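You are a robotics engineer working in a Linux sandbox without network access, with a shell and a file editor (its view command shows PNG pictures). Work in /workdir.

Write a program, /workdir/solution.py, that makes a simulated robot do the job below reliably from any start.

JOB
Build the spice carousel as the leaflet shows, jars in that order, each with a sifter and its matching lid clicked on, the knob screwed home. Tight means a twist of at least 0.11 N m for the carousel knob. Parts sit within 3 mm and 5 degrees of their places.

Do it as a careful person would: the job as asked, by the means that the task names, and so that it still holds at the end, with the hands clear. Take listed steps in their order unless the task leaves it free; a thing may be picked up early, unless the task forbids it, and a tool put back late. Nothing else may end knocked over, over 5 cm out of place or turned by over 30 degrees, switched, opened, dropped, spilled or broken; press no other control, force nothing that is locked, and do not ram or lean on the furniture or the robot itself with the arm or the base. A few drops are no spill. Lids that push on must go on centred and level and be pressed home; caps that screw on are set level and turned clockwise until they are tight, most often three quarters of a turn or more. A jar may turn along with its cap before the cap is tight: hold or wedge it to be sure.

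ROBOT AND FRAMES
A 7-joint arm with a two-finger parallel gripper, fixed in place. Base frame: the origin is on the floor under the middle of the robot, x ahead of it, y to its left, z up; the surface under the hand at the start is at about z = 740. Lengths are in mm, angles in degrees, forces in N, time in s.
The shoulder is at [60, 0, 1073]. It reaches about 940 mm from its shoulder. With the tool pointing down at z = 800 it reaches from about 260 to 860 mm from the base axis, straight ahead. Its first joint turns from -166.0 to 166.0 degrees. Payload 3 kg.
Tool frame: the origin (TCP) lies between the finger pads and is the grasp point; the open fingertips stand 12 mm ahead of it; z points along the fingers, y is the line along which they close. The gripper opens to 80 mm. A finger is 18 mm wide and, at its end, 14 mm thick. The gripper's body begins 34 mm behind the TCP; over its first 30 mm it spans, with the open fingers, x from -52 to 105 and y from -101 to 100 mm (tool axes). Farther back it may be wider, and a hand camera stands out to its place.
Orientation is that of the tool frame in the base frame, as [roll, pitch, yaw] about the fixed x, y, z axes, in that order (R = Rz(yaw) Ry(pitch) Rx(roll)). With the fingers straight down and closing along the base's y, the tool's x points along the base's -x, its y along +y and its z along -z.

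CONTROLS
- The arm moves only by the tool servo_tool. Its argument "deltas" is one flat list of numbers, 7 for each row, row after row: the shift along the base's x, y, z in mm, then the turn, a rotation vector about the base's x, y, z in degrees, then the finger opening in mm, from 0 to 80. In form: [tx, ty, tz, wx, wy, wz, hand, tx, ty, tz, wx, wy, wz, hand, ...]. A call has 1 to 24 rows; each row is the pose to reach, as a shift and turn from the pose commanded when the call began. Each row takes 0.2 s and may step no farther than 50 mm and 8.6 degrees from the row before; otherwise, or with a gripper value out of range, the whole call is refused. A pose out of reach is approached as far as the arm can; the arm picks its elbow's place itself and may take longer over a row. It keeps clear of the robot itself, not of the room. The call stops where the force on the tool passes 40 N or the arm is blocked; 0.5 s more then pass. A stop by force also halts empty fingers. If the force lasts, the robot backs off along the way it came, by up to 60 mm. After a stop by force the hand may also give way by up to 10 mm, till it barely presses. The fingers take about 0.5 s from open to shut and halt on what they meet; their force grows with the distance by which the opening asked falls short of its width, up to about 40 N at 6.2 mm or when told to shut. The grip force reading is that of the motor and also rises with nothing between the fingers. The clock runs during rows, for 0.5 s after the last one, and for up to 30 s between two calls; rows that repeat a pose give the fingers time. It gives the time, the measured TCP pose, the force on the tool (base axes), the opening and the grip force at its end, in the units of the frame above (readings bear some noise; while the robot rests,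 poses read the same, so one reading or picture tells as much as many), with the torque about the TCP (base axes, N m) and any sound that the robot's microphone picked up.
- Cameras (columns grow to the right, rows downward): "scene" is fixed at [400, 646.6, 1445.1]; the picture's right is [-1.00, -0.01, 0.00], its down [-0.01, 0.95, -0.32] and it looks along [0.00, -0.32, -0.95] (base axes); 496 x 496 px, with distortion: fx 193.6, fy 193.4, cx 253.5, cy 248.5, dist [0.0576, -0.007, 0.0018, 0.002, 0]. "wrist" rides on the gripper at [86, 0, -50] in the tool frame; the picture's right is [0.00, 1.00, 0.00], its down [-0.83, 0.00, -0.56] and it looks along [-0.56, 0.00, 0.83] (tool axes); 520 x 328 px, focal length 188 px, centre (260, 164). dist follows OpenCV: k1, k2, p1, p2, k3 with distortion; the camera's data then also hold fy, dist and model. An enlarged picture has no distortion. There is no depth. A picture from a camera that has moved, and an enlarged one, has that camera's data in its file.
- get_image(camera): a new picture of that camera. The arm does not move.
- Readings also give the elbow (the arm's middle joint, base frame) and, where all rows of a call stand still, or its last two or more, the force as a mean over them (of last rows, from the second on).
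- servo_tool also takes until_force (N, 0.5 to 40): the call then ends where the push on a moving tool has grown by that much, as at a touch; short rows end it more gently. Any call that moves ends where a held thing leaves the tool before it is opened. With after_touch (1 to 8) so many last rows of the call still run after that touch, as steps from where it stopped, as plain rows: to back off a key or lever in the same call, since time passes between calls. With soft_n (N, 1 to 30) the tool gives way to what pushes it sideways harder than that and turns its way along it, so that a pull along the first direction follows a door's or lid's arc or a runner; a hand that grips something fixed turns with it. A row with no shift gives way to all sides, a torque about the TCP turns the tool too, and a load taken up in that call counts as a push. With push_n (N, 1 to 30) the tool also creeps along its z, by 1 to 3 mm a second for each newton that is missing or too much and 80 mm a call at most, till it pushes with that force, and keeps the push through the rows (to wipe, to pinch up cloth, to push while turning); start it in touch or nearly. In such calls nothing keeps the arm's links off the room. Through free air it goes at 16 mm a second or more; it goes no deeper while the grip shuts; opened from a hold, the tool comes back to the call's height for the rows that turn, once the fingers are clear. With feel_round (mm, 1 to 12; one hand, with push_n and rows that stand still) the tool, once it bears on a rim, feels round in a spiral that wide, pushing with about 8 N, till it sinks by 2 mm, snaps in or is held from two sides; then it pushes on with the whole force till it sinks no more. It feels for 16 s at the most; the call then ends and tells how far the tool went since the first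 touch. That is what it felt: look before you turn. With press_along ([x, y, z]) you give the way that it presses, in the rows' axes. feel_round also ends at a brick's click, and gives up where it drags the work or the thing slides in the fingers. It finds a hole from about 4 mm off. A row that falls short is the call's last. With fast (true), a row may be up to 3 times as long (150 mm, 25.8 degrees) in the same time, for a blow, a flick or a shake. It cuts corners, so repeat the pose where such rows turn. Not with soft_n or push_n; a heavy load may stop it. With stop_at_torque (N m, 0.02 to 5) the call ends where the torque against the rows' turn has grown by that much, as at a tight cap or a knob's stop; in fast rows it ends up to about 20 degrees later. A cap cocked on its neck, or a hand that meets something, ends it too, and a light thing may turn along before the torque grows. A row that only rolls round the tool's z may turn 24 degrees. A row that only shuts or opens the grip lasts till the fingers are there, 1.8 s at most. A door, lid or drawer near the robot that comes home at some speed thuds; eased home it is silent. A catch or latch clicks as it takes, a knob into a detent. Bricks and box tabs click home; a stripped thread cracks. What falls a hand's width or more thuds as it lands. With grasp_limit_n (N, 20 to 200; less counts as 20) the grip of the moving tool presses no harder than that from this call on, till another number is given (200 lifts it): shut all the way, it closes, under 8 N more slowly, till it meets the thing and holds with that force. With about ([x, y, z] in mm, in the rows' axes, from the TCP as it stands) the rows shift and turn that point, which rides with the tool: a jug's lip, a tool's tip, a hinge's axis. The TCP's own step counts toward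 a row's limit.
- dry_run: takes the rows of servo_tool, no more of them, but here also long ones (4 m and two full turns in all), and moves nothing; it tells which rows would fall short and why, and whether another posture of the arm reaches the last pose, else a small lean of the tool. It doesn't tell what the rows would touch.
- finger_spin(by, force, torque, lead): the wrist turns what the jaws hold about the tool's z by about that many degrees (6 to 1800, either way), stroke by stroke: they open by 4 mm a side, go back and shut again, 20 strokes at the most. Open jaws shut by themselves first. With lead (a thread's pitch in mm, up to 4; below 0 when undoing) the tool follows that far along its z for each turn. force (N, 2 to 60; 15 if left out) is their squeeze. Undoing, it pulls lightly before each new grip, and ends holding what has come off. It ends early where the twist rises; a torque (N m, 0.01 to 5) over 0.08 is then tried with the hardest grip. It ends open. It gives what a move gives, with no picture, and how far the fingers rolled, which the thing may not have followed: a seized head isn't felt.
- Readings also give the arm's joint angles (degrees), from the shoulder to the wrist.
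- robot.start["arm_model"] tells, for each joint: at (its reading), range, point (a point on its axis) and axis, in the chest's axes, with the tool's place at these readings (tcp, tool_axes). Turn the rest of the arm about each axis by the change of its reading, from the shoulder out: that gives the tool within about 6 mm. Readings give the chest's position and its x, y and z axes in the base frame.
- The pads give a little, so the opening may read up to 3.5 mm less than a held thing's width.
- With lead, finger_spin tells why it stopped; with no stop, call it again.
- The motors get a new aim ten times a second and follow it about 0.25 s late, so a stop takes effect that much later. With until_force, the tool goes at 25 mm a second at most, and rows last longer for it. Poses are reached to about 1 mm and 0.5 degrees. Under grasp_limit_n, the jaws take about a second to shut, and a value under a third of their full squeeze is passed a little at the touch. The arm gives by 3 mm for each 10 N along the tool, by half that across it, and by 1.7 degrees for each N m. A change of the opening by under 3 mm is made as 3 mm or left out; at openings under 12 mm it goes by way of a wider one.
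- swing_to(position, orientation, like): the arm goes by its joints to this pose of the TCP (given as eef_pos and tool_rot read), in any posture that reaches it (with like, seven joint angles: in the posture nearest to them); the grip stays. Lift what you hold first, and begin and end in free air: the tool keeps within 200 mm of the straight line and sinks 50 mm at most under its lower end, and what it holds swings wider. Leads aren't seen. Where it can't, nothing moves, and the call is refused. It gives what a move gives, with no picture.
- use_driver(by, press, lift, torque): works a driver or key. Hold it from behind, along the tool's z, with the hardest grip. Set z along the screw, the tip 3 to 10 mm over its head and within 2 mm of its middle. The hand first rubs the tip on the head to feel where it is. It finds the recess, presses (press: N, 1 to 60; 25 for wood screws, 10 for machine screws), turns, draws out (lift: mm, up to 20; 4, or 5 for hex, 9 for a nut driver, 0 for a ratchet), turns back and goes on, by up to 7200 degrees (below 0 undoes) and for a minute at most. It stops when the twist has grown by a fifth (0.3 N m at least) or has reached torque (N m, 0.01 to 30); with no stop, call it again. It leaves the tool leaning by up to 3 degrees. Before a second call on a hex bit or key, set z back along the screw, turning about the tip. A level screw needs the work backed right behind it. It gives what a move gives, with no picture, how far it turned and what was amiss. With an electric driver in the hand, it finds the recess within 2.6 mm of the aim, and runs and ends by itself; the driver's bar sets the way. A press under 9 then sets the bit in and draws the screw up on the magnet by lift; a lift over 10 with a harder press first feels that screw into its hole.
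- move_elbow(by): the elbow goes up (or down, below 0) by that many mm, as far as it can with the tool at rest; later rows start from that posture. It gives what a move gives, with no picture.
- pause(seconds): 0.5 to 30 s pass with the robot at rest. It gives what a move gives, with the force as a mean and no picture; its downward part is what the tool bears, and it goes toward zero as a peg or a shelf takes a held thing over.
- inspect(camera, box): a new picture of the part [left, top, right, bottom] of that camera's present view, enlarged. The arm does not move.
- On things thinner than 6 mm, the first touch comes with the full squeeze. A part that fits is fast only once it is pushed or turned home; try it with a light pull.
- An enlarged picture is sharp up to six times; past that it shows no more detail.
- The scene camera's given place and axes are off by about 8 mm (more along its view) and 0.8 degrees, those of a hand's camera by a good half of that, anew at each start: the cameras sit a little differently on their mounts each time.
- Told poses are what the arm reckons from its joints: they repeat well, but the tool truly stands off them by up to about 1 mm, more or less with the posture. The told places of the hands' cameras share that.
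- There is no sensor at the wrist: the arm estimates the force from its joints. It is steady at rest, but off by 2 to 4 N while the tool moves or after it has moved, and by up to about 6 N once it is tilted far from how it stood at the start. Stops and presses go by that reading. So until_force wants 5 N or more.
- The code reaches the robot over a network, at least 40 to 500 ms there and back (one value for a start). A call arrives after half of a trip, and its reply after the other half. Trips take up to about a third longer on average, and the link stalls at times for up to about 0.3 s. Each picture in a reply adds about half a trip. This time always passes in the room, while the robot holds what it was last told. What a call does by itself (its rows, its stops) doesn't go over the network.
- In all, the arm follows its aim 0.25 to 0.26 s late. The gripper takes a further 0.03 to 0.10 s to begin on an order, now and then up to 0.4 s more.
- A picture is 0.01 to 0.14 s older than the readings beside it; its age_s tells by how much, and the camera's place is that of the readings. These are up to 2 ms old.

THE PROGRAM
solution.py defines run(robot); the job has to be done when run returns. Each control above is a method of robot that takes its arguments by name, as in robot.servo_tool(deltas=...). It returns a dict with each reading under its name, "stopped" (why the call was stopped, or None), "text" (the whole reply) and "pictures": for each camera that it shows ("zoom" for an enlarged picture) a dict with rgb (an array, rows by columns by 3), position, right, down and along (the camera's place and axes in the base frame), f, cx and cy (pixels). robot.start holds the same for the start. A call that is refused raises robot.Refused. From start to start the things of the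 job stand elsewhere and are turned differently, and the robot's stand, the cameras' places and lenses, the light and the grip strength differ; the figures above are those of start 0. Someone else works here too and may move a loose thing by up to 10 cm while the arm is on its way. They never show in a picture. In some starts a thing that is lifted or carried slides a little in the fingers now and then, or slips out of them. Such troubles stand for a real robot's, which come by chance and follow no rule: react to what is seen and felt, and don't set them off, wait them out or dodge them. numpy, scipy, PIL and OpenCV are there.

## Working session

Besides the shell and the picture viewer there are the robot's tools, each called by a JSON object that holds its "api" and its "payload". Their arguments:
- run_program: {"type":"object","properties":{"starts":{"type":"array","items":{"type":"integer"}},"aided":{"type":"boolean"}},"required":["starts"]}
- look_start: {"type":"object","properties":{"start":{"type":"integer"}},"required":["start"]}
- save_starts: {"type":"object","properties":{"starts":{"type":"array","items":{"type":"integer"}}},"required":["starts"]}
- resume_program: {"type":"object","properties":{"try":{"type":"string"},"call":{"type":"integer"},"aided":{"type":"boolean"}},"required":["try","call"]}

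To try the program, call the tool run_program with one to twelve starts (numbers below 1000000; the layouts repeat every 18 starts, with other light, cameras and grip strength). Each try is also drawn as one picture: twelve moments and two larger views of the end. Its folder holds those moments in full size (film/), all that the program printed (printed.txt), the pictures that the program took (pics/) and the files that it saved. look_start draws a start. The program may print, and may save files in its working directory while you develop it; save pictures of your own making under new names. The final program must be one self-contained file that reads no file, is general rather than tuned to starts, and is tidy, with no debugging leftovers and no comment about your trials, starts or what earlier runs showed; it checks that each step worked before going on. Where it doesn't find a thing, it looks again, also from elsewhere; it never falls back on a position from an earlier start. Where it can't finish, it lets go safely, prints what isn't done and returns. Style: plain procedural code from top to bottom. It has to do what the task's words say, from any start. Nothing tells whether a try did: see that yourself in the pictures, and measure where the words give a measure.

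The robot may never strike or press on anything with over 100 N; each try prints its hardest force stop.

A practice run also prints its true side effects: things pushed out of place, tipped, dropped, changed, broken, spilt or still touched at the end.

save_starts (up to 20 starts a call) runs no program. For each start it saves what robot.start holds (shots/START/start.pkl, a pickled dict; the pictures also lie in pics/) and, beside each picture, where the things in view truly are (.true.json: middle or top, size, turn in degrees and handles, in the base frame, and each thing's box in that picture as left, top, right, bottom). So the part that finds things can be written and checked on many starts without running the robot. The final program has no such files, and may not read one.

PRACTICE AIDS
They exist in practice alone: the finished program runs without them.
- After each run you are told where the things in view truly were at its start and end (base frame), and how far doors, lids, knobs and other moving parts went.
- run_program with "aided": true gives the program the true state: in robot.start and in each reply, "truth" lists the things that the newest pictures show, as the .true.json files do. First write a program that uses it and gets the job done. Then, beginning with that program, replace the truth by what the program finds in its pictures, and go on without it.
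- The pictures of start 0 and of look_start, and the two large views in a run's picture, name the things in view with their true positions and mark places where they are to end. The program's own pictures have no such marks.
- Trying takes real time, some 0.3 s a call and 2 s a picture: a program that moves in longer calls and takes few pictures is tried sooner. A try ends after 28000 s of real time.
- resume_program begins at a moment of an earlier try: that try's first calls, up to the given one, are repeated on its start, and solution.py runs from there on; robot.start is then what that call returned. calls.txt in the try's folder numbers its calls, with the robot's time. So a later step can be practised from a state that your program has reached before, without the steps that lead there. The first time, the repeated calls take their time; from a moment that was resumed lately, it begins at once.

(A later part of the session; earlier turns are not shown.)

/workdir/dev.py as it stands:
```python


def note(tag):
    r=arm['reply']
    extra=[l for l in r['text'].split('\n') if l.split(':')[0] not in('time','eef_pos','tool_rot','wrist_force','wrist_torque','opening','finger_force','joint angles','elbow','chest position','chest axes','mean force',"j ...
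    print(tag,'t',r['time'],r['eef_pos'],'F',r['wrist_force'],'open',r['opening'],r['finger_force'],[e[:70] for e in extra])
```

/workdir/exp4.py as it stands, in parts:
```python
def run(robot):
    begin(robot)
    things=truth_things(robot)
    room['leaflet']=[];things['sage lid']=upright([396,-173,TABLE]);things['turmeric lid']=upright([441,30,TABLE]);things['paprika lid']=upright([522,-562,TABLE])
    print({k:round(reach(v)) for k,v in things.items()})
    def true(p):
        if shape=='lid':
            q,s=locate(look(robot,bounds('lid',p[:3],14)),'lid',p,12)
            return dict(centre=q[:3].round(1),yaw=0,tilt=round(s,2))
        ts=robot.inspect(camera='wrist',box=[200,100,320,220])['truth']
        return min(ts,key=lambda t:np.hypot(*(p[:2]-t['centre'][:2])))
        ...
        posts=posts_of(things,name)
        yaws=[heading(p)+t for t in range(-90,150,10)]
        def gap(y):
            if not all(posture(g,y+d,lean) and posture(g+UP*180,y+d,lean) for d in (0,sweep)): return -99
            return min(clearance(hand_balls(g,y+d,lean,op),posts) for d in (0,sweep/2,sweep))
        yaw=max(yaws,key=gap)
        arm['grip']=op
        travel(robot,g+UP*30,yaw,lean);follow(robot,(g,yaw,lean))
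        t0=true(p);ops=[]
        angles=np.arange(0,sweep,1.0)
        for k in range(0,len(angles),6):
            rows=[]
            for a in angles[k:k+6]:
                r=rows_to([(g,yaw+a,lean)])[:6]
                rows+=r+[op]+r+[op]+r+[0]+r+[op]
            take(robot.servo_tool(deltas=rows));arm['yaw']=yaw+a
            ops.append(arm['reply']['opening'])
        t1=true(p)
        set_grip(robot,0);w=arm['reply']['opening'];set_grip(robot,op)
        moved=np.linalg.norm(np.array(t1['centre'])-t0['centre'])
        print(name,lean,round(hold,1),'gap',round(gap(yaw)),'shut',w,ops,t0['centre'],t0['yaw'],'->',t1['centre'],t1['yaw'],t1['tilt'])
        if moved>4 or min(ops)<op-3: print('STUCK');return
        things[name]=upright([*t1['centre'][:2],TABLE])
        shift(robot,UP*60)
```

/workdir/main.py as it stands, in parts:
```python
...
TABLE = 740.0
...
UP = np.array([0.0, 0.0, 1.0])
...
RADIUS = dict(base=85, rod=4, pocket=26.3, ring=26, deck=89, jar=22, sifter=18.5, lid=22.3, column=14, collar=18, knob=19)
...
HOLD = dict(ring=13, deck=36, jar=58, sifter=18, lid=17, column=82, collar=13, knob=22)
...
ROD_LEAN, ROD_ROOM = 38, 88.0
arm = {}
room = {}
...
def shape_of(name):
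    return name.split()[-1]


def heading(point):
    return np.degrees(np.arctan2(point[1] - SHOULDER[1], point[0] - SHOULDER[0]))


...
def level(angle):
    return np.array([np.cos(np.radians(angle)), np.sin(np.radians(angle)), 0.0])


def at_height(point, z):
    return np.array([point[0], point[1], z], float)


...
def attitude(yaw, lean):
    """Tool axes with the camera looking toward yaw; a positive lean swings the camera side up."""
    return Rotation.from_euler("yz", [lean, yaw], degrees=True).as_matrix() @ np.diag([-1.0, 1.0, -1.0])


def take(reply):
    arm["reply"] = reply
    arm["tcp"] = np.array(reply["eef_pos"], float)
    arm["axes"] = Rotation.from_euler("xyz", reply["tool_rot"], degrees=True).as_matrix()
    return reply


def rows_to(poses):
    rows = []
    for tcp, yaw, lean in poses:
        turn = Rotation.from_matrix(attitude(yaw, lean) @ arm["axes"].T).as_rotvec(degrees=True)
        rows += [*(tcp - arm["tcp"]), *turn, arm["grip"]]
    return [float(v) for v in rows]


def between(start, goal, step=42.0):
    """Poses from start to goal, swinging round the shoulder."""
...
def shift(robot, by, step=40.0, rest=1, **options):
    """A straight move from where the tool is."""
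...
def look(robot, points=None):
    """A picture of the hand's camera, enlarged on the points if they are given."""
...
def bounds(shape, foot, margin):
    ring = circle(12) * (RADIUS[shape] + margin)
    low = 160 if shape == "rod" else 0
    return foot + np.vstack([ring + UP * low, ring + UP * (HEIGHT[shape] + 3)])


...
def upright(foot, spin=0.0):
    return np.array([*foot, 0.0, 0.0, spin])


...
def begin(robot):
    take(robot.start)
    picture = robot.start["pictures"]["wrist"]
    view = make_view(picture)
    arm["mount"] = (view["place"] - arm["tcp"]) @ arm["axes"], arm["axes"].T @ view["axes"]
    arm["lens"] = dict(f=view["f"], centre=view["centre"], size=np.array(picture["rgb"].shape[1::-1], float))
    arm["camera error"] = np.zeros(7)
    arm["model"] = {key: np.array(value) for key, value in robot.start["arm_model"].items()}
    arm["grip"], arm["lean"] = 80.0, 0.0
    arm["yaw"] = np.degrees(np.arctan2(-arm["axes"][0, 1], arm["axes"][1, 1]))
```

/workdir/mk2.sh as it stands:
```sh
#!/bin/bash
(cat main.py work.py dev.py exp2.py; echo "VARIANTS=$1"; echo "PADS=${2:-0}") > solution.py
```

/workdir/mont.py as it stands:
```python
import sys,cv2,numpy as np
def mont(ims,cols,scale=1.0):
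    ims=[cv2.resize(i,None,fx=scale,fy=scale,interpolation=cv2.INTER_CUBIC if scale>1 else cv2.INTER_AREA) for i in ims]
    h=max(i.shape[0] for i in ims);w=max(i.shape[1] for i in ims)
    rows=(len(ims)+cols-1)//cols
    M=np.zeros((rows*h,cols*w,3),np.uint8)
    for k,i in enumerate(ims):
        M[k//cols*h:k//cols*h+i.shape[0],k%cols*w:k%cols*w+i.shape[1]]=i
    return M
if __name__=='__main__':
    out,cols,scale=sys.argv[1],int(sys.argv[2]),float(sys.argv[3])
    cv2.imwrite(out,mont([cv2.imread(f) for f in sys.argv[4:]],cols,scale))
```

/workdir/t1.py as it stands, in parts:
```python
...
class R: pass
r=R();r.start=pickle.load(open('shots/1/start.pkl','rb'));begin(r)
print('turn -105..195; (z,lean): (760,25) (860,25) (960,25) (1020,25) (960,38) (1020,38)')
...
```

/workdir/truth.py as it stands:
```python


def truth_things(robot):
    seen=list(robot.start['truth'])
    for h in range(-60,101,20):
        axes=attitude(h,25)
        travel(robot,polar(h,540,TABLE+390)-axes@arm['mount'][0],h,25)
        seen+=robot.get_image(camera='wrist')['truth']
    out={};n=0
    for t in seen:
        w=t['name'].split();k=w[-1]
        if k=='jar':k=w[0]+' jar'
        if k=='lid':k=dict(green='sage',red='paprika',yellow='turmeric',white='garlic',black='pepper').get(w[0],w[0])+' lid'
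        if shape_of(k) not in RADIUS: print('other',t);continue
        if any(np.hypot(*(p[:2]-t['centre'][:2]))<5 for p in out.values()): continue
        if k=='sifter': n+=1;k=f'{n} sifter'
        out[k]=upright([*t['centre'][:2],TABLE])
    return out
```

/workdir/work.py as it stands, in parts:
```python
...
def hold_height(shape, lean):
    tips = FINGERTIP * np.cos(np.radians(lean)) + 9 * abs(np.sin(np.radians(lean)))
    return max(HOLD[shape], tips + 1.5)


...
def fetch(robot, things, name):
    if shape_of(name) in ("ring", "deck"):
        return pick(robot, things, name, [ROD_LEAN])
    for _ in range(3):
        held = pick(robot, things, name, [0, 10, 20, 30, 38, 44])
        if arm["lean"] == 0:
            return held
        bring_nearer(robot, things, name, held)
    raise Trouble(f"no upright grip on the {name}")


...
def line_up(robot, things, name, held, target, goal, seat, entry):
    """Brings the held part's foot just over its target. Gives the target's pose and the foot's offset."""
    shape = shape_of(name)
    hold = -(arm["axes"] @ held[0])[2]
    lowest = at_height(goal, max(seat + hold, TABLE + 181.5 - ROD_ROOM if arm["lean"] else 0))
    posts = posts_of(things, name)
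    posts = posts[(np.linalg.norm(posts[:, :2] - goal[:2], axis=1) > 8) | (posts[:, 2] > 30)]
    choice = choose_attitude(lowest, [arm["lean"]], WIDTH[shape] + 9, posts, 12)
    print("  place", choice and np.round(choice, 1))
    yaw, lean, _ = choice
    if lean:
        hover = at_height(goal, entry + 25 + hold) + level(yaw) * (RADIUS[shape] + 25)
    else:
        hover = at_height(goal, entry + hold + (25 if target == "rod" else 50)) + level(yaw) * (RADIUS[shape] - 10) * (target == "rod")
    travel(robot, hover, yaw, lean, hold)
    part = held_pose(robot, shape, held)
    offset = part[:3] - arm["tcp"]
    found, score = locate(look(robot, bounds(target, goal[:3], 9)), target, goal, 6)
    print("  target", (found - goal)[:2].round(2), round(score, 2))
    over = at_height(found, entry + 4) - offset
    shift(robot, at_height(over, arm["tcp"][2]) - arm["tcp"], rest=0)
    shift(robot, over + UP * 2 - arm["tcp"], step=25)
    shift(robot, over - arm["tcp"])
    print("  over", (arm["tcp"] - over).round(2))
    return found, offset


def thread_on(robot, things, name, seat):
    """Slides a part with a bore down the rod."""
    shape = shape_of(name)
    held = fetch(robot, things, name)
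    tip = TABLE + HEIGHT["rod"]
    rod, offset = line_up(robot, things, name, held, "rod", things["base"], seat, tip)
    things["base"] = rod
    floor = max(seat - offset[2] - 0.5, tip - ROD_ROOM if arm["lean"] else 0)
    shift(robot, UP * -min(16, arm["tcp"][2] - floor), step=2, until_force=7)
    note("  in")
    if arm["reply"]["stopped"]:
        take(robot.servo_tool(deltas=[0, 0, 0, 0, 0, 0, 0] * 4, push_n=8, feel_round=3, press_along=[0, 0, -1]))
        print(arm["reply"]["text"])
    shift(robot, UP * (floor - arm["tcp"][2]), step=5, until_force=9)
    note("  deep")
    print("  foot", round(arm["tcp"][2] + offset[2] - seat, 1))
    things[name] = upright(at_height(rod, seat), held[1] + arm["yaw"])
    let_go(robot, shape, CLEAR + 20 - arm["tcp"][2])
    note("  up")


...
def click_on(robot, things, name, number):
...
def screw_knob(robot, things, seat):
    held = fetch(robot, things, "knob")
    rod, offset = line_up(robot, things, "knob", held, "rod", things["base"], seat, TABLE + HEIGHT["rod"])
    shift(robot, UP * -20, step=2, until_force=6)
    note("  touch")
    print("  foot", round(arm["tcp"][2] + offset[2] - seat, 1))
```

{"api": "run_program", "payload": {"starts": [1], "aided": true}}

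```text
start 1: the program ran to its end; ended at 132 s after 42 calls; force stops 0; side effects: none; picture: runs/026_start1/film.png
truly, at the start (base frame, mm): carousel base middle [641.0, -21.0, 831.0], turned -87.0 degrees; glide ring middle [696.0, 147.0, 745.0], turned 165.0 degrees; carousel deck middle [529.0, 218.0, 761.0], turned -18.0 degrees; carousel column middle [796.0, 86.0, 784.0], turned 112.0 degrees; brass carousel collar middle [550.0, 453.0, 744.0], turned -1.0 degrees; sage spice jar middle [630.0, -309.0, 779.0], turned 13.0 degrees; spice sifter middle [709.0, -309.0, 747.0], turned -7.0 degrees; paprika spice jar middle [739.0, -582.0, 779.0], turned 133.0 degrees; spice sifter middle [785.0, -58.0, 747.0], turned 18.0 degrees; turmeric spice jar middle [764.0, -233.0, 779.0], turned 7.0 degrees; spice sifter middle [575.0, -395.0, 747.0], turned 51.0 degrees; garlic spice jar middle [681.0, -235.0, 779.0], turned 121.0 degrees; spice sifter middle [393.0, -56.0, 747.0], turned -99.0 degrees; pepper spice jar middle [787.0, -151.0, 779.0], turned -134.0 degrees; spice sifter middle [467.0, -422.0, 747.0], turned -107.0 degrees; carousel knob middle [791.0, 248.0, 757.0], turned 156.0 degrees
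truly, at the end (base frame, mm): carousel base middle [641.0, -21.0, 831.0], turned -87.0 degrees; glide ring middle [696.0, 147.0, 745.0], turned 165.0 degrees; carousel deck middle [529.0, 218.0, 761.0], turned -18.0 degrees; carousel column middle [796.0, 86.0, 784.0], turned 114.0 degrees; brass carousel collar middle [551.0, 457.0, 744.0], turned 6.0 degrees; sage spice jar middle [630.0, -309.0, 779.0], turned 13.0 degrees; spice sifter middle [709.0, -309.0, 747.0], turned -7.0 degrees; paprika spice jar middle [739.0, -582.0, 779.0], turned 133.0 degrees; spice sifter middle [785.0, -58.0, 747.0], turned 18.0 degrees; turmeric spice jar middle [764.0, -233.0, 779.0], turned 7.0 degrees; spice sifter middle [575.0, -395.0, 747.0], turned 51.0 degrees; garlic spice jar middle [681.0, -235.0, 779.0], turned 121.0 degrees; spice sifter middle [393.0, -56.0, 747.0], turned -99.0 degrees; pepper spice jar middle [787.0, -151.0, 779.0], turned -134.0 degrees; spice sifter middle [467.0, -422.0, 747.0], turned -107.0 degrees; carousel knob middle [791.0, 248.0, 757.0], turned 156.0 degrees
{'base': 581, 'ring': 653, 'deck': 517, 'column': 741, 'collar': 667, 'sage jar': 648, '1 sifter': 719, 'paprika jar': 894, '2 sifter': 727, 'turmeric jar': 742, '3 sifter': 649, 'garlic jar': 664, '4 sifter': 338, 'pepper jar': 743, '5 sifter': 586, 'knob': 772, 'sage lid': 378, 'turmeric lid': 382, 'paprika lid': 728}
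column 25 82 gap 83 shut 26.7 [39.7, 40.3, 39.7, 39.7, 39.7] [796.0, 86.0, 784.0] 112.0 -> [796.0, 86.0, 784.0] 114.0 0
collar 25 16.2 gap 111 shut 33.8 [48.0, 47.7, 47.7, 48.0, 48.0] [550.0, 453.0, 744.0] -1.0 -> [551.0, 457.0, 744.0] 5.0 0
STUCK
```

```bash
cd /workdir && sed -i 's/if moved>4 or/if moved>5.2 or/' exp4.py && sed -i "s/    things=truth_things(robot)/    things=truth_things(robot);arm['lean']=arm['lean']/" exp4.py && (cat main.py work.py dev.py truth.py exp4.py; echo "VARIANTS=[('ring',38,0,0,24),('deck',38,0,0,30),('knob',0,0,0,30),('sifter',0,0,0,24),('jar',38,0,0,18),('lid',38,0,0,18),('collar',0,0,0,30),('jar',0,80.5,37,24),('column',0,0,0,30),('lid',0,0,0,24)]") > solution.py
```

```text
(no output)
```

{"api": "run_program", "payload": {"starts": [1], "aided": true}}

```text
start 1: the program ran to its end; ended at 220 s after 66 calls; force stops 0; side effects: none; picture: runs/027_start1/film.png
truly, at the start (base frame, mm): carousel base middle [641.0, -21.0, 831.0], turned -87.0 degrees; glide ring middle [696.0, 147.0, 745.0], turned 165.0 degrees; carousel deck middle [529.0, 218.0, 761.0], turned -18.0 degrees; carousel column middle [796.0, 86.0, 784.0], turned 112.0 degrees; brass carousel collar middle [550.0, 453.0, 744.0], turned -1.0 degrees; sage spice jar middle [630.0, -309.0, 779.0], turned 13.0 degrees; spice sifter middle [709.0, -309.0, 747.0], turned -7.0 degrees; paprika spice jar middle [739.0, -582.0, 779.0], turned 133.0 degrees; spice sifter middle [785.0, -58.0, 747.0], turned 18.0 degrees; turmeric spice jar middle [764.0, -233.0, 779.0], turned 7.0 degrees; spice sifter middle [575.0, -395.0, 747.0], turned 51.0 degrees; garlic spice jar middle [681.0, -235.0, 779.0], turned 121.0 degrees; spice sifter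 middle [393.0, -56.0, 747.0], turned -99.0 degrees; pepper spice jar middle [787.0, -151.0, 779.0], turned -134.0 degrees; spice sifter middle [467.0, -422.0, 747.0], turned -107.0 degrees; carousel knob middle [791.0, 248.0, 757.0], turned 156.0 degrees
truly, at the end (base frame, mm): carousel base middle [641.0, -21.0, 831.0], turned -87.0 degrees; carousel deck middle [530.0, 218.0, 761.0], turned -17.0 degrees; carousel column middle [796.0, 86.0, 784.0], turned 112.0 degrees; sage spice jar middle [630.0, -309.0, 779.0], turned 13.0 degrees; spice sifter middle [709.0, -309.0, 747.0], turned -7.0 degrees; paprika spice jar middle [739.0, -582.0, 779.0], turned 133.0 degrees; spice sifter middle [785.0, -58.0, 747.0], turned 18.0 degrees; turmeric spice jar middle [764.0, -233.0, 779.0], turned 7.0 degrees; spice sifter middle [573.0, -397.0, 747.0], turned 46.0 degrees; spice sifter middle [393.0, -56.0, 747.0], turned -99.0 degrees; pepper spice jar middle [787.0, -151.0, 779.0], turned -134.0 degrees; spice sifter middle [467.0, -422.0, 747.0], turned -107.0 degrees; carousel knob middle [791.0, 248.0, 757.0], turned 157.0 degrees; green spice lid middle [396.0, -173.0, 751.0], turned 171.0 degrees; red spice lid middle [522.0, -562.0, 751.0], turned 29.0 degrees; yellow spice lid middle [441.0, 30.0, 751.0], turned -62.0 degrees
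{'base': 581, 'ring': 653, 'deck': 517, 'column': 741, 'collar': 667, 'sage jar': 648, '1 sifter': 719, 'paprika jar': 894, '2 sifter': 727, 'turmeric jar': 742, '3 sifter': 649, 'garlic jar': 664, '4 sifter': 338, 'pepper jar': 743, '5 sifter': 586, 'knob': 772, 'sage lid': 378, 'turmeric lid': 382, 'paprika lid': 728}
ring 38 16.5 gap 15 shut 50.5 [63.5, 63.5, 63.9, 64.5] [696.0, 147.0, 745.0] 165.0 -> [697.0, 146.0, 745.0] 166.0 0
deck 38 36 gap 112 shut 27.3 [39.7, 39.7, 40.0, 39.7, 40.3] [529.0, 218.0, 761.0] -18.0 -> [529.0, 217.0, 761.0] -17.0 0
knob 0 22 gap 51 shut 37.5 [50.2, 50.2, 50.2, 49.9, 49.6] [791.0, 248.0, 757.0] 156.0 -> [791.0, 248.0, 757.0] 156.0 0
3 sifter 0 18 gap 26 shut 35.3 [48.7, 49.3, 49.0, 49.0] [575.0, -395.0, 747.0] 51.0 -> [568.0, -393.0, 747.0] 47.0 0
STUCK
```

```bash
cd /workdir && python3 - <<'E'
s=open('exp4.py').read()
a=s.index("        t0=true(p);ops=[]")
s=s[:a]+'''        t0=true(p);out=[];run=0;ws=[]
        for a in np.arange(0,sweep,1.0):
            q=np.array(true(p)['centre'],float) if a==0 else q
            g[:2]=q[:2] if shape!='lid' and not run else g[:2]
            r=rows_to([(g,yaw+a,lean)])[:6]
            ws.append(take(robot.servo_tool(deltas=r+[op]+r+[op]+r+[0]))['opening']);arm['yaw']=yaw+a
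            take(robot.servo_tool(deltas=[0]*6+[op]))
            t1=true(upright(at_height(g,TABLE)));q=np.array(t1['centre'],float)
            d=(q-g)@attitude(yaw+a,0);out.append(f'{d[0]:.0f},{d[1]:.0f}')
            run=run+1 if abs(d[1])>4 else 0
            if run>2: print(name,lean,out,'STUCK');return
        print(name,lean,round(hold,1),min(ws),max(ws),' '.join(out).replace('-0','0').replace('0,0','.'))
        things[name]=upright([*t1['centre'][:2],TABLE])
        shift(robot,UP*60)
'''
open('exp4.py','w').write(s)
E
(cat main.py work.py dev.py truth.py exp4.py; echo "VARIANTS=[('sifter',25,21.5,0,24),('sifter',0,18,0,24),('collar',25,0,0,30),('collar',0,0,0,30),('jar',38,0,0,18),('lid',25,0,0,18),('jar',0,80.5,37,24),('column',0,0,0,30),('lid',0,0,0,24)]") > solution.py
```

```text
(no output)
```

{"api": "run_program", "payload": {"starts": [1], "aided": true}}

```text
start 1: the program crashed; ended at 346 s after 273 calls; force stops 1, the hardest at 40 N; side effects: none; picture: runs/028_start1/film.png
truly, at the start (base frame, mm): carousel base middle [641.0, -21.0, 831.0], turned -87.0 degrees; glide ring middle [696.0, 147.0, 745.0], turned 165.0 degrees; carousel deck middle [529.0, 218.0, 761.0], turned -18.0 degrees; carousel column middle [796.0, 86.0, 784.0], turned 112.0 degrees; brass carousel collar middle [550.0, 453.0, 744.0], turned -1.0 degrees; sage spice jar middle [630.0, -309.0, 779.0], turned 13.0 degrees; spice sifter middle [709.0, -309.0, 747.0], turned -7.0 degrees; paprika spice jar middle [739.0, -582.0, 779.0], turned 133.0 degrees; spice sifter middle [785.0, -58.0, 747.0], turned 18.0 degrees; turmeric spice jar middle [764.0, -233.0, 779.0], turned 7.0 degrees; spice sifter middle [575.0, -395.0, 747.0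], turned 51.0 degrees; garlic spice jar middle [681.0, -235.0, 779.0], turned 121.0 degrees; spice sifter middle [393.0, -56.0, 747.0], turned -99.0 degrees; pepper spice jar middle [787.0, -151.0, 779.0], turned -134.0 degrees; spice sifter middle [467.0, -422.0, 747.0], turned -107.0 degrees; carousel knob middle [791.0, 248.0, 757.0], turned 156.0 degrees
truly, at the end (base frame, mm): carousel base middle [581.0, -68.0, 831.0], turned -91.0 degrees; glide ring middle [696.0, 147.0, 745.0], turned 165.0 degrees; carousel deck middle [529.0, 218.0, 761.0], turned -18.0 degrees; carousel column middle [796.0, 86.0, 784.0], turned 112.0 degrees; brass carousel collar middle [550.0, 455.0, 744.0], turned 8.0 degrees; sage spice jar middle [630.0, -309.0, 779.0], turned 13.0 degrees; spice sifter middle [709.0, -309.0, 747.0], turned -7.0 degrees; paprika spice jar middle [739.0, -582.0, 779.0], turned 133.0 degrees; spice sifter middle [785.0, -58.0, 747.0], turned 18.0 degrees; turmeric spice jar middle [764.0, -233.0, 779.0], turned 7.0 degrees; spice sifter middle [568.0, -394.0, 747.0], turned 52.0 degrees; garlic spice jar middle [681.0, -235.0, 779.0], turned 121.0 degrees; spice sifter middle [393.0, -56.0, 747.0], turned -99.0 degrees; pepper spice jar middle [787.0, -151.0, 779.0], turned -134.0 degrees; spice sifter middle [467.0, -422.0, 747.0], turned -107.0 degrees; carousel knob middle [791.0, 248.0, 757.0], turned 156.0 degrees
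{'base': 581, 'ring': 653, 'deck': 517, 'column': 741, 'collar': 667, 'sage jar': 648, '1 sifter': 719, 'paprika jar': 894, '2 sifter': 727, 'turmeric jar': 742, '3 sifter': 649, 'garlic jar': 664, '4 sifter': 338, 'pepper jar': 743, '5 sifter': 586, 'knob': 772, 'sage lid': 378, 'turmeric lid': 382, 'paprika lid': 728}
3 sifter 25 21.5 35.0 35.6 -1,1 . . -1,-1 . 1,-1 . -1,1 . 1,0 . 0,-1 . . . . . . . 0,-1 . 0,-1 . 1,0
3 sifter 0 18 35.0 35.3 1,0 . -1,1 . . 1,0 . -1,1 . . . . . . . . . 1,1 . . . . . .
collar 25 16.2 33.8 35.3 -1,-1 1,1 . . . . . . 0,-1 . . 0,1 0,-1 . . . . . -1,0 . 0,1 . . . . . . -1,0 . .
Traceback (most recent call last):
  File "solution.py", line 736, in run
    travel(robot,g+UP*30,yaw,lean);follow(robot,(g,yaw,lean))
                                   ~~~~~~^^^^^^^^^^^^^^^^^^^^
  File "solution.py", line 117, in follow
    raise Trouble(f"the arm didn't get through: {reply['stopped']}")
<run_path>.Trouble: the arm didn't get through: stopped in row 2: the force on the tool passed its limit at 40 N (the readings are from after the stop); the commanded pose is now the measured one
```

View /workdir/runs/028_start1/film.png

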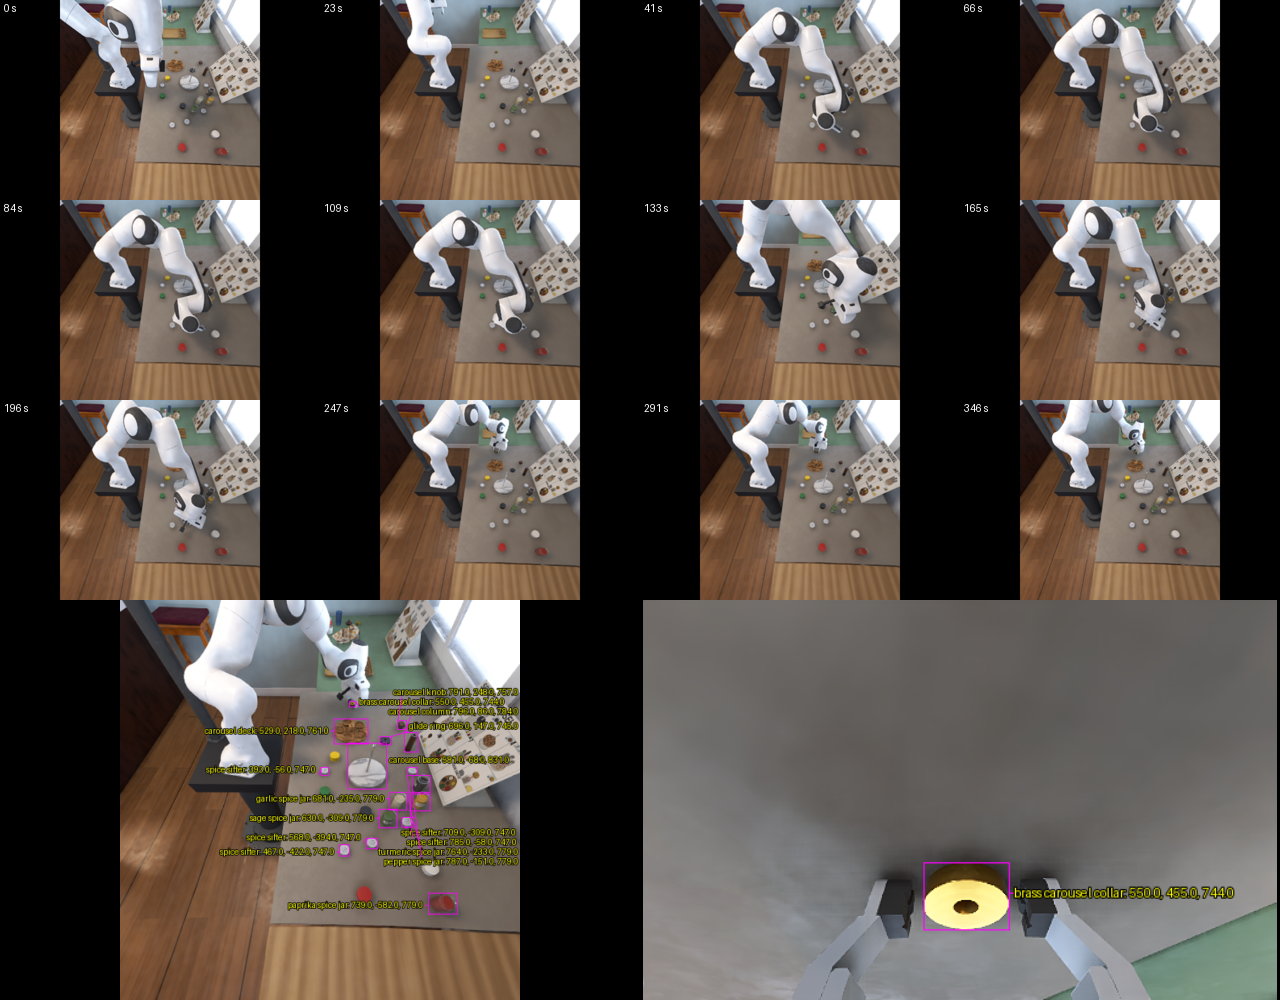

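```bash
cd /workdir && tail -5 runs/028_start1/calls.txt; ls runs/028_start1/ runs/028_start1/film
```

```text
269 337.9 s servo_tool
270 338.1 s inspect
271 339.7 s servo_tool
272 344.2 s servo_tool
273 345.5 s servo_tool
runs/028_start1/:
calls.txt
film
film.png
pics
printed.txt
solution.py

runs/028_start1/film:
00_0s.png
01_23s.png
02_41s.png
03_66s.png
04_84s.png
05_109s.png
06_133s.png
07_165s.png
08_196s.png
09_247s.png
10_291s.png
11_346s.png
```

```bash
cd /workdir && python3 mont.py v/a.png 4 1 runs/028_start1/film/0[5-8]*.png; awk '{if ($2>108 && $2<140) print}' runs/028_start1/calls.txt | tr '\n' ';'; python3 - <<'E'
import json,glob
import numpy as np
for f in sorted(glob.glob('/workdir/runs/028_start1/pics/*.json'))[30:70:3]:
    d=json.load(open(f));print(f[-14:],{k:np.round(v,2).tolist() for k,v in d.items() if k in('position','along')})
E
```

```text
82 109.3 s servo_tool;83 110.5 s servo_tool;84 110.8 s inspect;85 112.7 s servo_tool;86 113.8 s servo_tool;87 114.1 s inspect;88 116.5 s servo_tool;89 118.1 s servo_tool;90 118.4 s inspect;91 120.7 s servo_tool;92 121.7 s servo_tool;93 122.0 s inspect;94 124.5 s servo_tool;95 125.7 s servo_tool;96 125.9 s inspect;97 127.4 s servo_tool;98 132.6 s servo_tool;99 135.2 s servo_tool;100 136.3 s servo_tool;101 136.6 s inspect;102 137.0 s inspect;103 138.7 s servo_tool;104 139.9 s servo_tool;/095_zoom.json {'position': [592.5, -341.4, 844.5], 'along': [-0.06, -0.15, -0.99]}
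/105_zoom.json {'position': [589.1, -342.0, 844.1], 'along': [-0.05, -0.15, -0.99]}
/116_zoom.json {'position': [584.5, -339.5, 844.2], 'along': [-0.04, -0.16, -0.99]}
/127_zoom.json {'position': [507.1, -452.9, 809.4], 'along': [0.42, 0.38, -0.83]}
/137_zoom.json {'position': [509.1, -456.0, 808.8], 'along': [0.4, 0.4, -0.82]}
/147_zoom.json {'position': [511.9, -459.5, 809.2], 'along': [0.37, 0.42, -0.83]}
/157_zoom.json {'position': [514.7, -460.9, 809.4], 'along': [0.35, 0.44, -0.83]}
/167_zoom.json {'position': [518.3, -464.0, 809.3], 'along': [0.33, 0.46, -0.83]}
/177_zoom.json {'position': [521.8, -467.0, 809.9], 'along': [0.3, 0.47, -0.83]}
/187_zoom.json {'position': [525.5, -468.9, 809.4], 'along': [0.28, 0.49, -0.83]}
/197_zoom.json {'position': [528.7, -471.2, 809.5], 'along': [0.25, 0.5, -0.83]}
/210_zoom.json {'position': [515.7, 407.6, 839.0], 'along': [0.1, 0.13, -0.99]}
/217_zoom.json {'position': [516.2, 407.1, 839.1], 'along': [0.09, 0.13, -0.99]}
/227_zoom.json {'position': [518.8, 404.7, 838.9], 'along': [0.09, 0.13, -0.99]}
```

View /workdir/v/a.png

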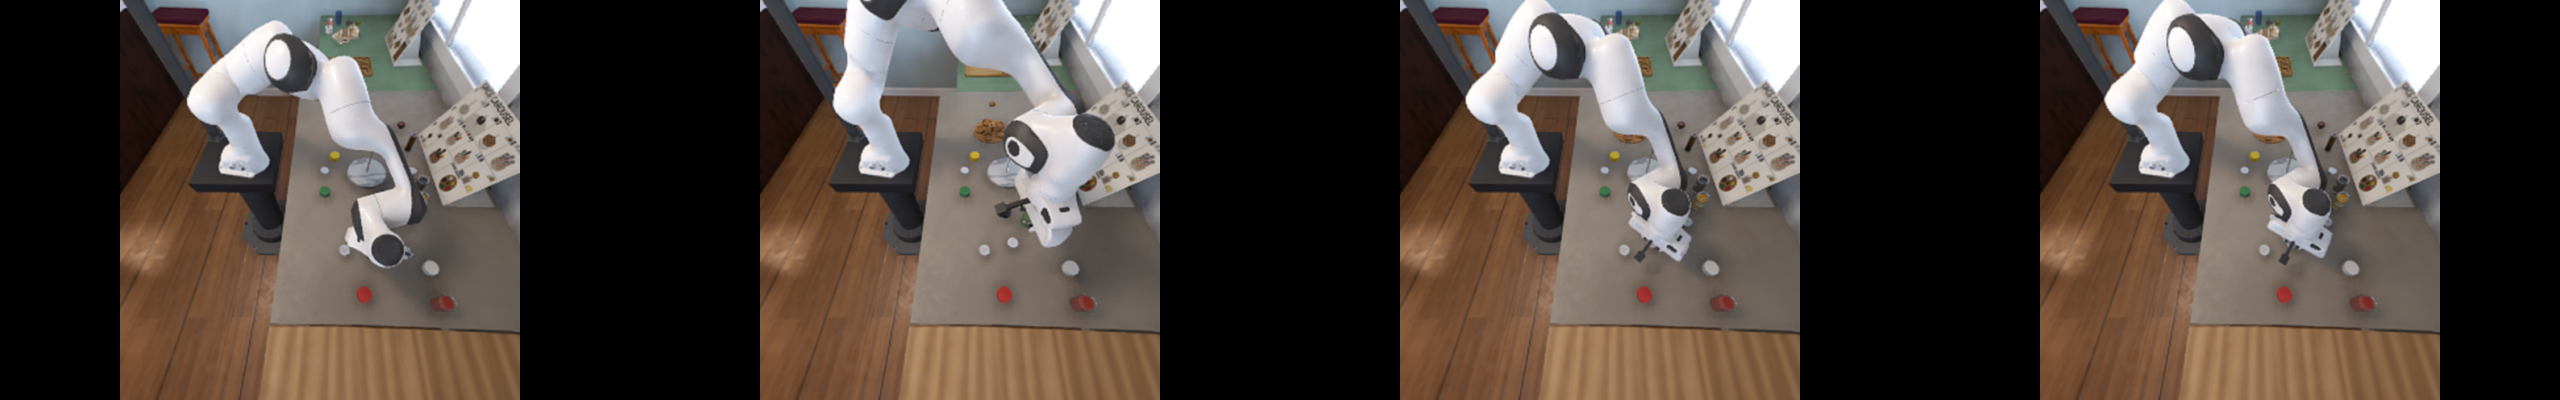

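```bash
cd /workdir && sed -n 16,26p runs/028_start1/calls.txt | tr '\n' ';'; cat > exp2.py <<'E'

def run(robot):
    take(robot.start)
    t=robot.get_image(camera='scene')['truth'];print(robot.start['time'],arm['tcp'],[x['centre'] for x in t if 'base' in x['name']])
E
./mk2.sh 0
```

```text
16 20.8 s get_image;17 23.1 s servo_tool;18 23.4 s get_image;19 29.1 s servo_tool;20 33.9 s servo_tool;21 36.0 s servo_tool;22 37.2 s servo_tool;23 37.4 s inspect;24 37.8 s inspect;25 40.1 s servo_tool;26 41.4 s servo_tool;
```

{"api": "resume_program", "payload": {"try": "028_start1", "call": 19, "aided": true}}

```text
start 1: the program ran to its end; ended at 30 s after 1 calls; force stops 0; side effects: none; picture: runs/029_start1/film.png
truly, at the start (base frame, mm): carousel base middle [641.0, -21.0, 831.0], turned -87.0 degrees; glide ring middle [696.0, 147.0, 745.0], turned 165.0 degrees; carousel deck middle [529.0, 218.0, 761.0], turned -18.0 degrees; carousel column middle [796.0, 86.0, 784.0], turned 112.0 degrees; brass carousel collar middle [550.0, 453.0, 744.0], turned -1.0 degrees; sage spice jar middle [630.0, -309.0, 779.0], turned 13.0 degrees; spice sifter middle [709.0, -309.0, 747.0], turned -7.0 degrees; paprika spice jar middle [739.0, -582.0, 779.0], turned 133.0 degrees; spice sifter middle [785.0, -58.0, 747.0], turned 18.0 degrees; turmeric spice jar middle [764.0, -233.0, 779.0], turned 7.0 degrees; spice sifter middle [575.0, -395.0, 747.0], turned 51.0 degrees; garlic spice jar middle [681.0, -235.0, 779.0], turned 121.0 degrees; spice sifter middle [393.0, -56.0, 747.0], turned -99.0 degrees; pepper spice jar middle [787.0, -151.0, 779.0], turned -134.0 degrees; spice sifter middle [467.0, -422.0, 747.0], turned -107.0 degrees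; carousel knob middle [791.0, 248.0, 757.0], turned 156.0 degrees
truly, at the end (base frame, mm): carousel base middle [641.0, -21.0, 831.0], turned -87.0 degrees; glide ring middle [696.0, 147.0, 745.0], turned 165.0 degrees; carousel deck middle [529.0, 218.0, 761.0], turned -18.0 degrees; carousel column middle [796.0, 86.0, 784.0], turned 112.0 degrees; brass carousel collar middle [550.0, 453.0, 744.0], turned -1.0 degrees; sage spice jar middle [630.0, -309.0, 779.0], turned 13.0 degrees; spice sifter middle [709.0, -309.0, 747.0], turned -7.0 degrees; paprika spice jar middle [739.0, -582.0, 779.0], turned 133.0 degrees; spice sifter middle [785.0, -58.0, 747.0], turned 18.0 degrees; turmeric spice jar middle [764.0, -233.0, 779.0], turned 7.0 degrees; spice sifter middle [575.0, -395.0, 747.0], turned 51.0 degrees; garlic spice jar middle [681.0, -235.0, 779.0], turned 121.0 degrees; spice sifter middle [393.0, -56.0, 747.0], turned -99.0 degrees; pepper spice jar middle [787.0, -151.0, 779.0], turned -134.0 degrees; spice sifter middle [467.0, -422.0, 747.0], turned -107.0 degrees; carousel knob middle [791.0, 248.0, 757.0], turned 156.0 degrees
29.1 [612.3 291.7 999.6] [[641.0, -21.0, 831.0]]
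```

```bash
cd /workdir && cat > exp2.py <<'E'

def run(robot):
    take(robot.start);arm['grip']=49.0
    z=arm['axes'][:,2];yaw=np.degrees(np.arctan2(-arm['axes'][0,1],arm['axes'][1,1]));print(yaw)
    poses=between((arm['tcp'],yaw,25),(np.array([575,-395,955.]),-127.5,25))
    for k in range(0,len(poses),2):
        r=take(robot.servo_tool(deltas=rows_to(poses[k:k+2])))
        t=robot.get_image(camera='scene')['truth'];print(r['time'],arm['tcp'],r['wrist_force'],r['elbow'],[x['centre'] for x in t if 'base' in x['name']])
E
./mk2.sh 0
```

```text
(no output)
```

{"api": "resume_program", "payload": {"try": "028_start1", "call": 19, "aided": true}}

```text
start 1: the program ran to its end; ended at 45 s after 18 calls; force stops 0; side effects: none; picture: runs/030_start1/film.png
truly, at the start (base frame, mm): carousel base middle [641.0, -21.0, 831.0], turned -87.0 degrees; glide ring middle [696.0, 147.0, 745.0], turned 165.0 degrees; carousel deck middle [529.0, 218.0, 761.0], turned -18.0 degrees; carousel column middle [796.0, 86.0, 784.0], turned 112.0 degrees; brass carousel collar middle [550.0, 453.0, 744.0], turned -1.0 degrees; sage spice jar middle [630.0, -309.0, 779.0], turned 13.0 degrees; spice sifter middle [709.0, -309.0, 747.0], turned -7.0 degrees; paprika spice jar middle [739.0, -582.0, 779.0], turned 133.0 degrees; spice sifter middle [785.0, -58.0, 747.0], turned 18.0 degrees; turmeric spice jar middle [764.0, -233.0, 779.0], turned 7.0 degrees; spice sifter middle [575.0, -395.0, 747.0], turned 51.0 degrees; garlic spice jar middle [681.0, -235.0, 779.0], turned 121.0 degrees; spice sifter middle [393.0, -56.0, 747.0], turned -99.0 degrees; pepper spice jar middle [787.0, -151.0, 779.0], turned -134.0 degrees; spice sifter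 middle [467.0, -422.0, 747.0], turned -107.0 degrees; carousel knob middle [791.0, 248.0, 757.0], turned 156.0 degrees
truly, at the end (base frame, mm): carousel base middle [582.0, -69.0, 831.0], turned -88.0 degrees; carousel deck middle [529.0, 218.0, 761.0], turned -18.0 degrees; brass carousel collar middle [550.0, 453.0, 744.0], turned -1.0 degrees; sage spice jar middle [630.0, -309.0, 779.0], turned 13.0 degrees; spice sifter middle [709.0, -309.0, 747.0], turned -7.0 degrees; paprika spice jar middle [739.0, -582.0, 779.0], turned 133.0 degrees; turmeric spice jar middle [764.0, -233.0, 779.0], turned 7.0 degrees; spice sifter middle [575.0, -395.0, 747.0], turned 51.0 degrees; garlic spice jar middle [681.0, -235.0, 779.0], turned 121.0 degrees; spice sifter middle [393.0, -56.0, 747.0], turned -99.0 degrees; pepper spice jar middle [787.0, -151.0, 779.0], turned -134.0 degrees; spice sifter middle [467.0, -422.0, 747.0], turned -107.0 degrees; green spice lid middle [396.0, -173.0, 751.0], turned 171.0 degrees; red spice lid middle [522.0, -562.0, 751.0], turned 29.0 degrees; yellow spice lid middle [441.0, 30.0, 751.0], turned -62.0 degrees; white spice lid middle [748.0, -478.0, 751.0], turned -146.0 degrees
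-19.842577964552152
31.0 [647.5 219.2 994.2] [2.5, -0.8, -0.1] [261.0, 112.1, 1305.1] [[641.0, -21.0, 831.0]]
32.6 [673.4 145.  989.4] [3.1, -0.9, 2.9] [274.0, 94.1, 1301.0] [[641.0, -21.0, 831.0]]
34.2 [688.9  67.8 985.1] [2.5, -0.7, 0.8] [282.1, 69.9, 1302.0] [[641.0, -21.0, 831.0]]
35.8 [695.1 -13.7 979.1] [-0.6, -1.8, 1.5] [290.1, 49.9, 1299.9] [[636.0, -25.0, 831.0]]
37.5 [691.3 -93.3 975.5] [1.6, 0.6, 1.9] [295.0, 24.8, 1298.0] [[582.0, -69.0, 831.0]]
39.0 [ 677.4 -174.6  969.7] [0.2, 0.3, 1.8] [299.9, 2.9, 1295.0] [[582.0, -69.0, 831.0]]
40.6 [ 652.1 -249.9  965.2] [2.9, 0.4, -0.8] [298.0, -21.0, 1296.0] [[582.0, -69.0, 831.0]]
43.0 [ 618.3 -326.   959.9] [1.2, -0.4, 0.6] [299.0, -44.0, 1290.9] [[582.0, -69.0, 831.0]]
44.7 [ 575.1 -395.3  955.2] [1.5, -0.3, 0.3] [294.9, -69.9, 1289.0] []
```

```bash
cd /workdir
python3 - <<'E'
import pickle
s=pickle.load(open('shots/1/start.pkl','rb'))
open('model.py','w').write('MODEL='+repr(s['arm_model'])+'''
def rebegin(robot,error):
    take(robot.start)
    robot.start['pictures']=dict(robot.get_image(camera='wrist')['pictures']);robot.start.setdefault('arm_model',MODEL)
    begin(robot)
    arm['camera error']=np.array(error,float);arm['grip']=arm['reply']['opening']
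    z=arm['axes'][:,2];arm['lean']=round(-np.degrees(np.arcsin(z@level(arm['yaw']))))
    h=heading(arm['tcp']);arm['yaw']=(arm['yaw']-h+125)%360-125+h
''')
s=open('work.py').read()
s=s.replace('''    return max(HOLD[shape], tips + 1.5)''','''    return max(HOLD[shape], tips + (7 if shape == "sifter" else 2))''')
s=s.replace("[0, 10, 20, 30, 38, 44])\n        if arm[\"lean\"] == 0:","[LEAN[shape_of(name)], 32, 38, 44])\n        if arm[\"lean\"] == LEAN[shape_of(name)]:")
s=s.replace('''TABLE + 181.5 - ROD_ROOM if arm["lean"] else 0''','''TABLE + 181.5 - ROD_ROOM if shape in ("ring", "deck") else 0''').replace('''tip - ROD_ROOM if arm["lean"] else 0''','''tip - ROD_ROOM if shape in ("ring", "deck") else 0''')
s=s.replace('''    if lean:
        hover = at_height(goal, entry + 25 + hold) + level(yaw) * (RADIUS[shape] + 25)
    else:
        hover = at_height(goal, entry + hold + (25 if target == "rod" else 50)) + level(yaw) * (RADIUS[shape] - 10) * (target == "rod")
''','''    if lean:
        hover = at_height(goal, max(entry + 25, 740 + 140) + hold) + level(yaw) * (RADIUS[shape] + (25 if target == "rod" else 35))
    else:
        hover = at_height(goal, entry + hold + (25 if target == "rod" else 50)) + level(yaw) * (RADIUS[shape] - 10) * (target == "rod")
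''')
s+='\nLEAN=dict(jar=25,lid=25,sifter=25,column=25,collar=25,knob=0)\n'
open('work.py','w').write(s)
E
cat > exp2.py <<'E'

def run(robot):
    rebegin(robot,[-3.07,-2.67,-3.08,.31,.17,-.07,-.14]);print(arm['yaw'],arm['lean'])
    T=dict(base=(641,-21.5),column=(796,86),collar=(550,453),knob=(791,248))
    T.update({'turmeric jar':(764,-233),'garlic jar':(681,-235),'pepper jar':(787,-151),'1 sifter':(709,-309),'2 sifter':(785,-58),'3 sifter':(575,-395),'4 sifter':(393,-56),'5 sifter':(467,-422),'sage lid':(396,-173),'paprika lid':(522,-562),'turmeric lid':(441,30),'garlic lid':(748,-478),'pepper lid':(557,-269)})
    things={k:upright([*v,TABLE]) for k,v in T.items()}
    things['deck']=upright([641,-21.5,TABLE+28],-32);things['sage jar']=upright([690,-53,TABLE+36]);things['paprika jar']=upright([687,16,TABLE+36])
    room['leaflet']=[];room['table']=cv2.convexHull(np.float32([p[:2] for p in things.values()]))
    shift(robot,UP*60)
    click_on(robot,things,'3 sifter',0)
    look(robot,bounds('jar',things['sage jar'][:3],14))
    click_on(robot,things,'sage lid',0)
    look(robot,bounds('jar',things['sage jar'][:3],14))
    thread_on(robot,things,'column',TABLE+70)
    thread_on(robot,things,'collar',TABLE+158)
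    screw_knob(robot,things,TABLE+167)
E
cat main.py work.py dev.py model.py exp2.py > solution.py
```

```text
(no output)
```

{"api": "resume_program", "payload": {"try": "011_start1", "call": 118}}

```text
start 1: the program ran to its end; ended at 353 s after 85 calls; force stops 0; side effects: spice knob is still touched; picture: runs/031_start1/film.png
truly, at the start (base frame, mm): carousel base middle [641.0, -21.0, 831.0], turned -87.0 degrees; glide ring middle [696.0, 147.0, 745.0], turned 165.0 degrees; carousel deck middle [529.0, 218.0, 761.0], turned -18.0 degrees; carousel column middle [796.0, 86.0, 784.0], turned 112.0 degrees; brass carousel collar middle [550.0, 453.0, 744.0], turned -1.0 degrees; sage spice jar middle [630.0, -309.0, 779.0], turned 13.0 degrees; spice sifter middle [709.0, -309.0, 747.0], turned -7.0 degrees; paprika spice jar middle [739.0, -582.0, 779.0], turned 133.0 degrees; spice sifter middle [785.0, -58.0, 747.0], turned 18.0 degrees; turmeric spice jar middle [764.0, -233.0, 779.0], turned 7.0 degrees; spice sifter middle [575.0, -395.0, 747.0], turned 51.0 degrees; garlic spice jar middle [681.0, -235.0, 779.0], turned 121.0 degrees; spice sifter middle [393.0, -56.0, 747.0], turned -99.0 degrees; pepper spice jar middle [787.0, -151.0, 779.0], turned -134.0 degrees; spice sifter middle [467.0, -422.0, 747.0], turned -107.0 degrees; carousel knob middle [791.0, 248.0, 757.0], turned 156.0 degrees
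truly, at the end (base frame, mm): carousel base middle [641.0, -21.0, 831.0], turned -87.0 degrees; carousel deck middle [641.0, -21.0, 789.0], turned -15.0 degrees; carousel column middle [641.0, -22.0, 854.0], turned 119.0 degrees; brass carousel collar middle [640.0, -21.0, 903.0], turned 0.0 degrees; sage spice jar middle [689.0, -53.0, 815.0], turned -98.0 degrees; spice sifter middle [709.0, -309.0, 747.0], turned -7.0 degrees; paprika spice jar middle [686.0, 16.0, 815.0], turned 68.0 degrees; spice sifter middle [785.0, -58.0, 747.0], turned 18.0 degrees; turmeric spice jar middle [764.0, -233.0, 779.0], turned 7.0 degrees; garlic spice jar middle [681.0, -235.0, 779.0], turned 121.0 degrees; spice sifter middle [393.0, -56.0, 747.0], turned -99.0 degrees; pepper spice jar middle [787.0, -151.0, 779.0], turned -134.0 degrees; spice sifter middle [467.0, -422.0, 747.0], turned -107.0 degrees; carousel knob middle [641.0, -21.0, 932.0], turned 150.0 degrees; green spice lid middle [689.0, -53.0, 855.0], turned 104.0 degrees; red spice lid middle [522.0, -562.0, 751.0], turned 29.0 degrees
. ]
  held [-0.53 -0.52  0.68] [-0.1  0.8  0. ] 0.79
  target [ 0.79 -0.01] 0.65
  over [ 0.45 -0.74  0.32]
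  touch t 231.7 [691.4, -53.6, 869.6] F [1.0, 0.0, 4.1] open 35.6 32.2 []
  foot -0.6
  push t 234.2 [690.7, -55.1, 868.2] F [4.0, -1.0, 15.2] open 35.6 31.9 []
  foot -2.0
  push t 236.6 [690.1, -56.2, 867.6] F [5.2, -0.8, 27.6] open 35.6 31.6 []
  foot -2.6
  eased t 237.7 [688.8, -56.6, 867.9] F [4.9, -0.7, 18.4] open 35.6 31.8 []
pick sage lid [ 396. -173.  740.] 378 [17.8 25.  18. ]
  seen [-0.2 -0.5] 0.9
  shut t 250.7 [396.3, -173.1, 757.1] F [1.2, -2.0, 1.6] open 44.3 31.7 []
  place [-49.8  25.   12. ]
  held [-0.75 -0.14  0.14] [ 0.6 -0.4  0. ] 0.85
  target [-0.8  -2.59] 0.97
  over [ 0.29 -0.2  -0.25]
  touch t 264.4 [691.0, -55.6, 861.4] F [2.0, -1.1, 5.7] open 44.3 31.9 []
  foot 0.2
  push t 266.8 [691.2, -54.7, 860.4] F [2.2, -2.8, 16.4] open 44.3 31.8 []
  foot -0.8
  push t 269.2 [691.3, -54.6, 859.6] F [4.8, -5.3, 28.7] open 44.3 31.6 ['heard: snap']
  foot -1.6
  eased t 270.3 [690.5, -54.1, 859.8] F [6.3, -4.8, 19.0] open 44.3 32.3 []
pick column [796.  86. 740.] 741 [66.7 25.  18. ]
  seen [ 0.  -0.1] 0.82
  shut t 284.9 [796.5, 86.1, 821.8] F [-0.1, 0.4, 3.5] open 27.6 32.0 []
  place [72.9 25.  12. ]
  held [-0.57 -0.05  0.86] [-0.3  0.6  0. ] 0.84
  target [-0.06  0.54] 0.78
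  over [0.35 0.09 0.34]
  in t 296.4 [641.3, -20.8, 992.0] F [1.5, -0.6, 2.2] open 27.6 31.8 []
  deep t 301.4 [641.5, -20.7, 892.1] F [1.3, -0.8, 2.4] open 27.6 32.0 []
  foot -0.6
  up t 304.6 [641.2, -20.5, 960.5] F [1.4, 0.2, 1.8] open 37.5 0.0 []
pick collar [550. 453. 740.] 667 [72.8 25.  18. ]
  seen [-0.1  0.2] 0.87
  shut t 313.9 [549.4, 453.2, 757.3] F [0.4, 0.8, 0.5] open 33.8 32.2 []
  place [72.9 25.  12. ]
  held [-0.22  0.74  0.32] [0.  1.2 0. ] 0.8
  target [-0.05  0.15] 0.87
  over [-0.13  0.16 -0.21]
  in t 326.8 [640.5, -21.3, 926.2] F [0.5, -0.5, 1.1] open 33.8 31.7 []
  deep t 328.4 [640.6, -21.3, 915.7] F [1.1, 0.2, 2.0] open 33.8 32.0 []
  foot 0.1
  up t 331.6 [640.4, -20.8, 960.2] F [0.9, -0.2, 0.9] open 44.6 0.0 []
pick knob [791. 248. 740.] 772 [78.7  0.  18. ]
  seen [0.6 0.6] 0.89
  shut t 340.8 [791.8, 248.5, 762.4] F [1.7, -0.7, 0.5] open 36.9 31.8 []
  place [72.9  0.  12. ]
  held [ 0.03 -0.02  0.18] [0.3 1.9 0. ] 0.87
  target [0.27 0.16] 0.82
  over [0.22 0.52 0.22]
  touch t 352.6 [641.1, -20.5, 937.8] F [0.3, 1.3, 2.8] open 36.6 31.0 ['stopped in row 9: the force on the tool changed by as much as was aske']
  foot 8.2
```

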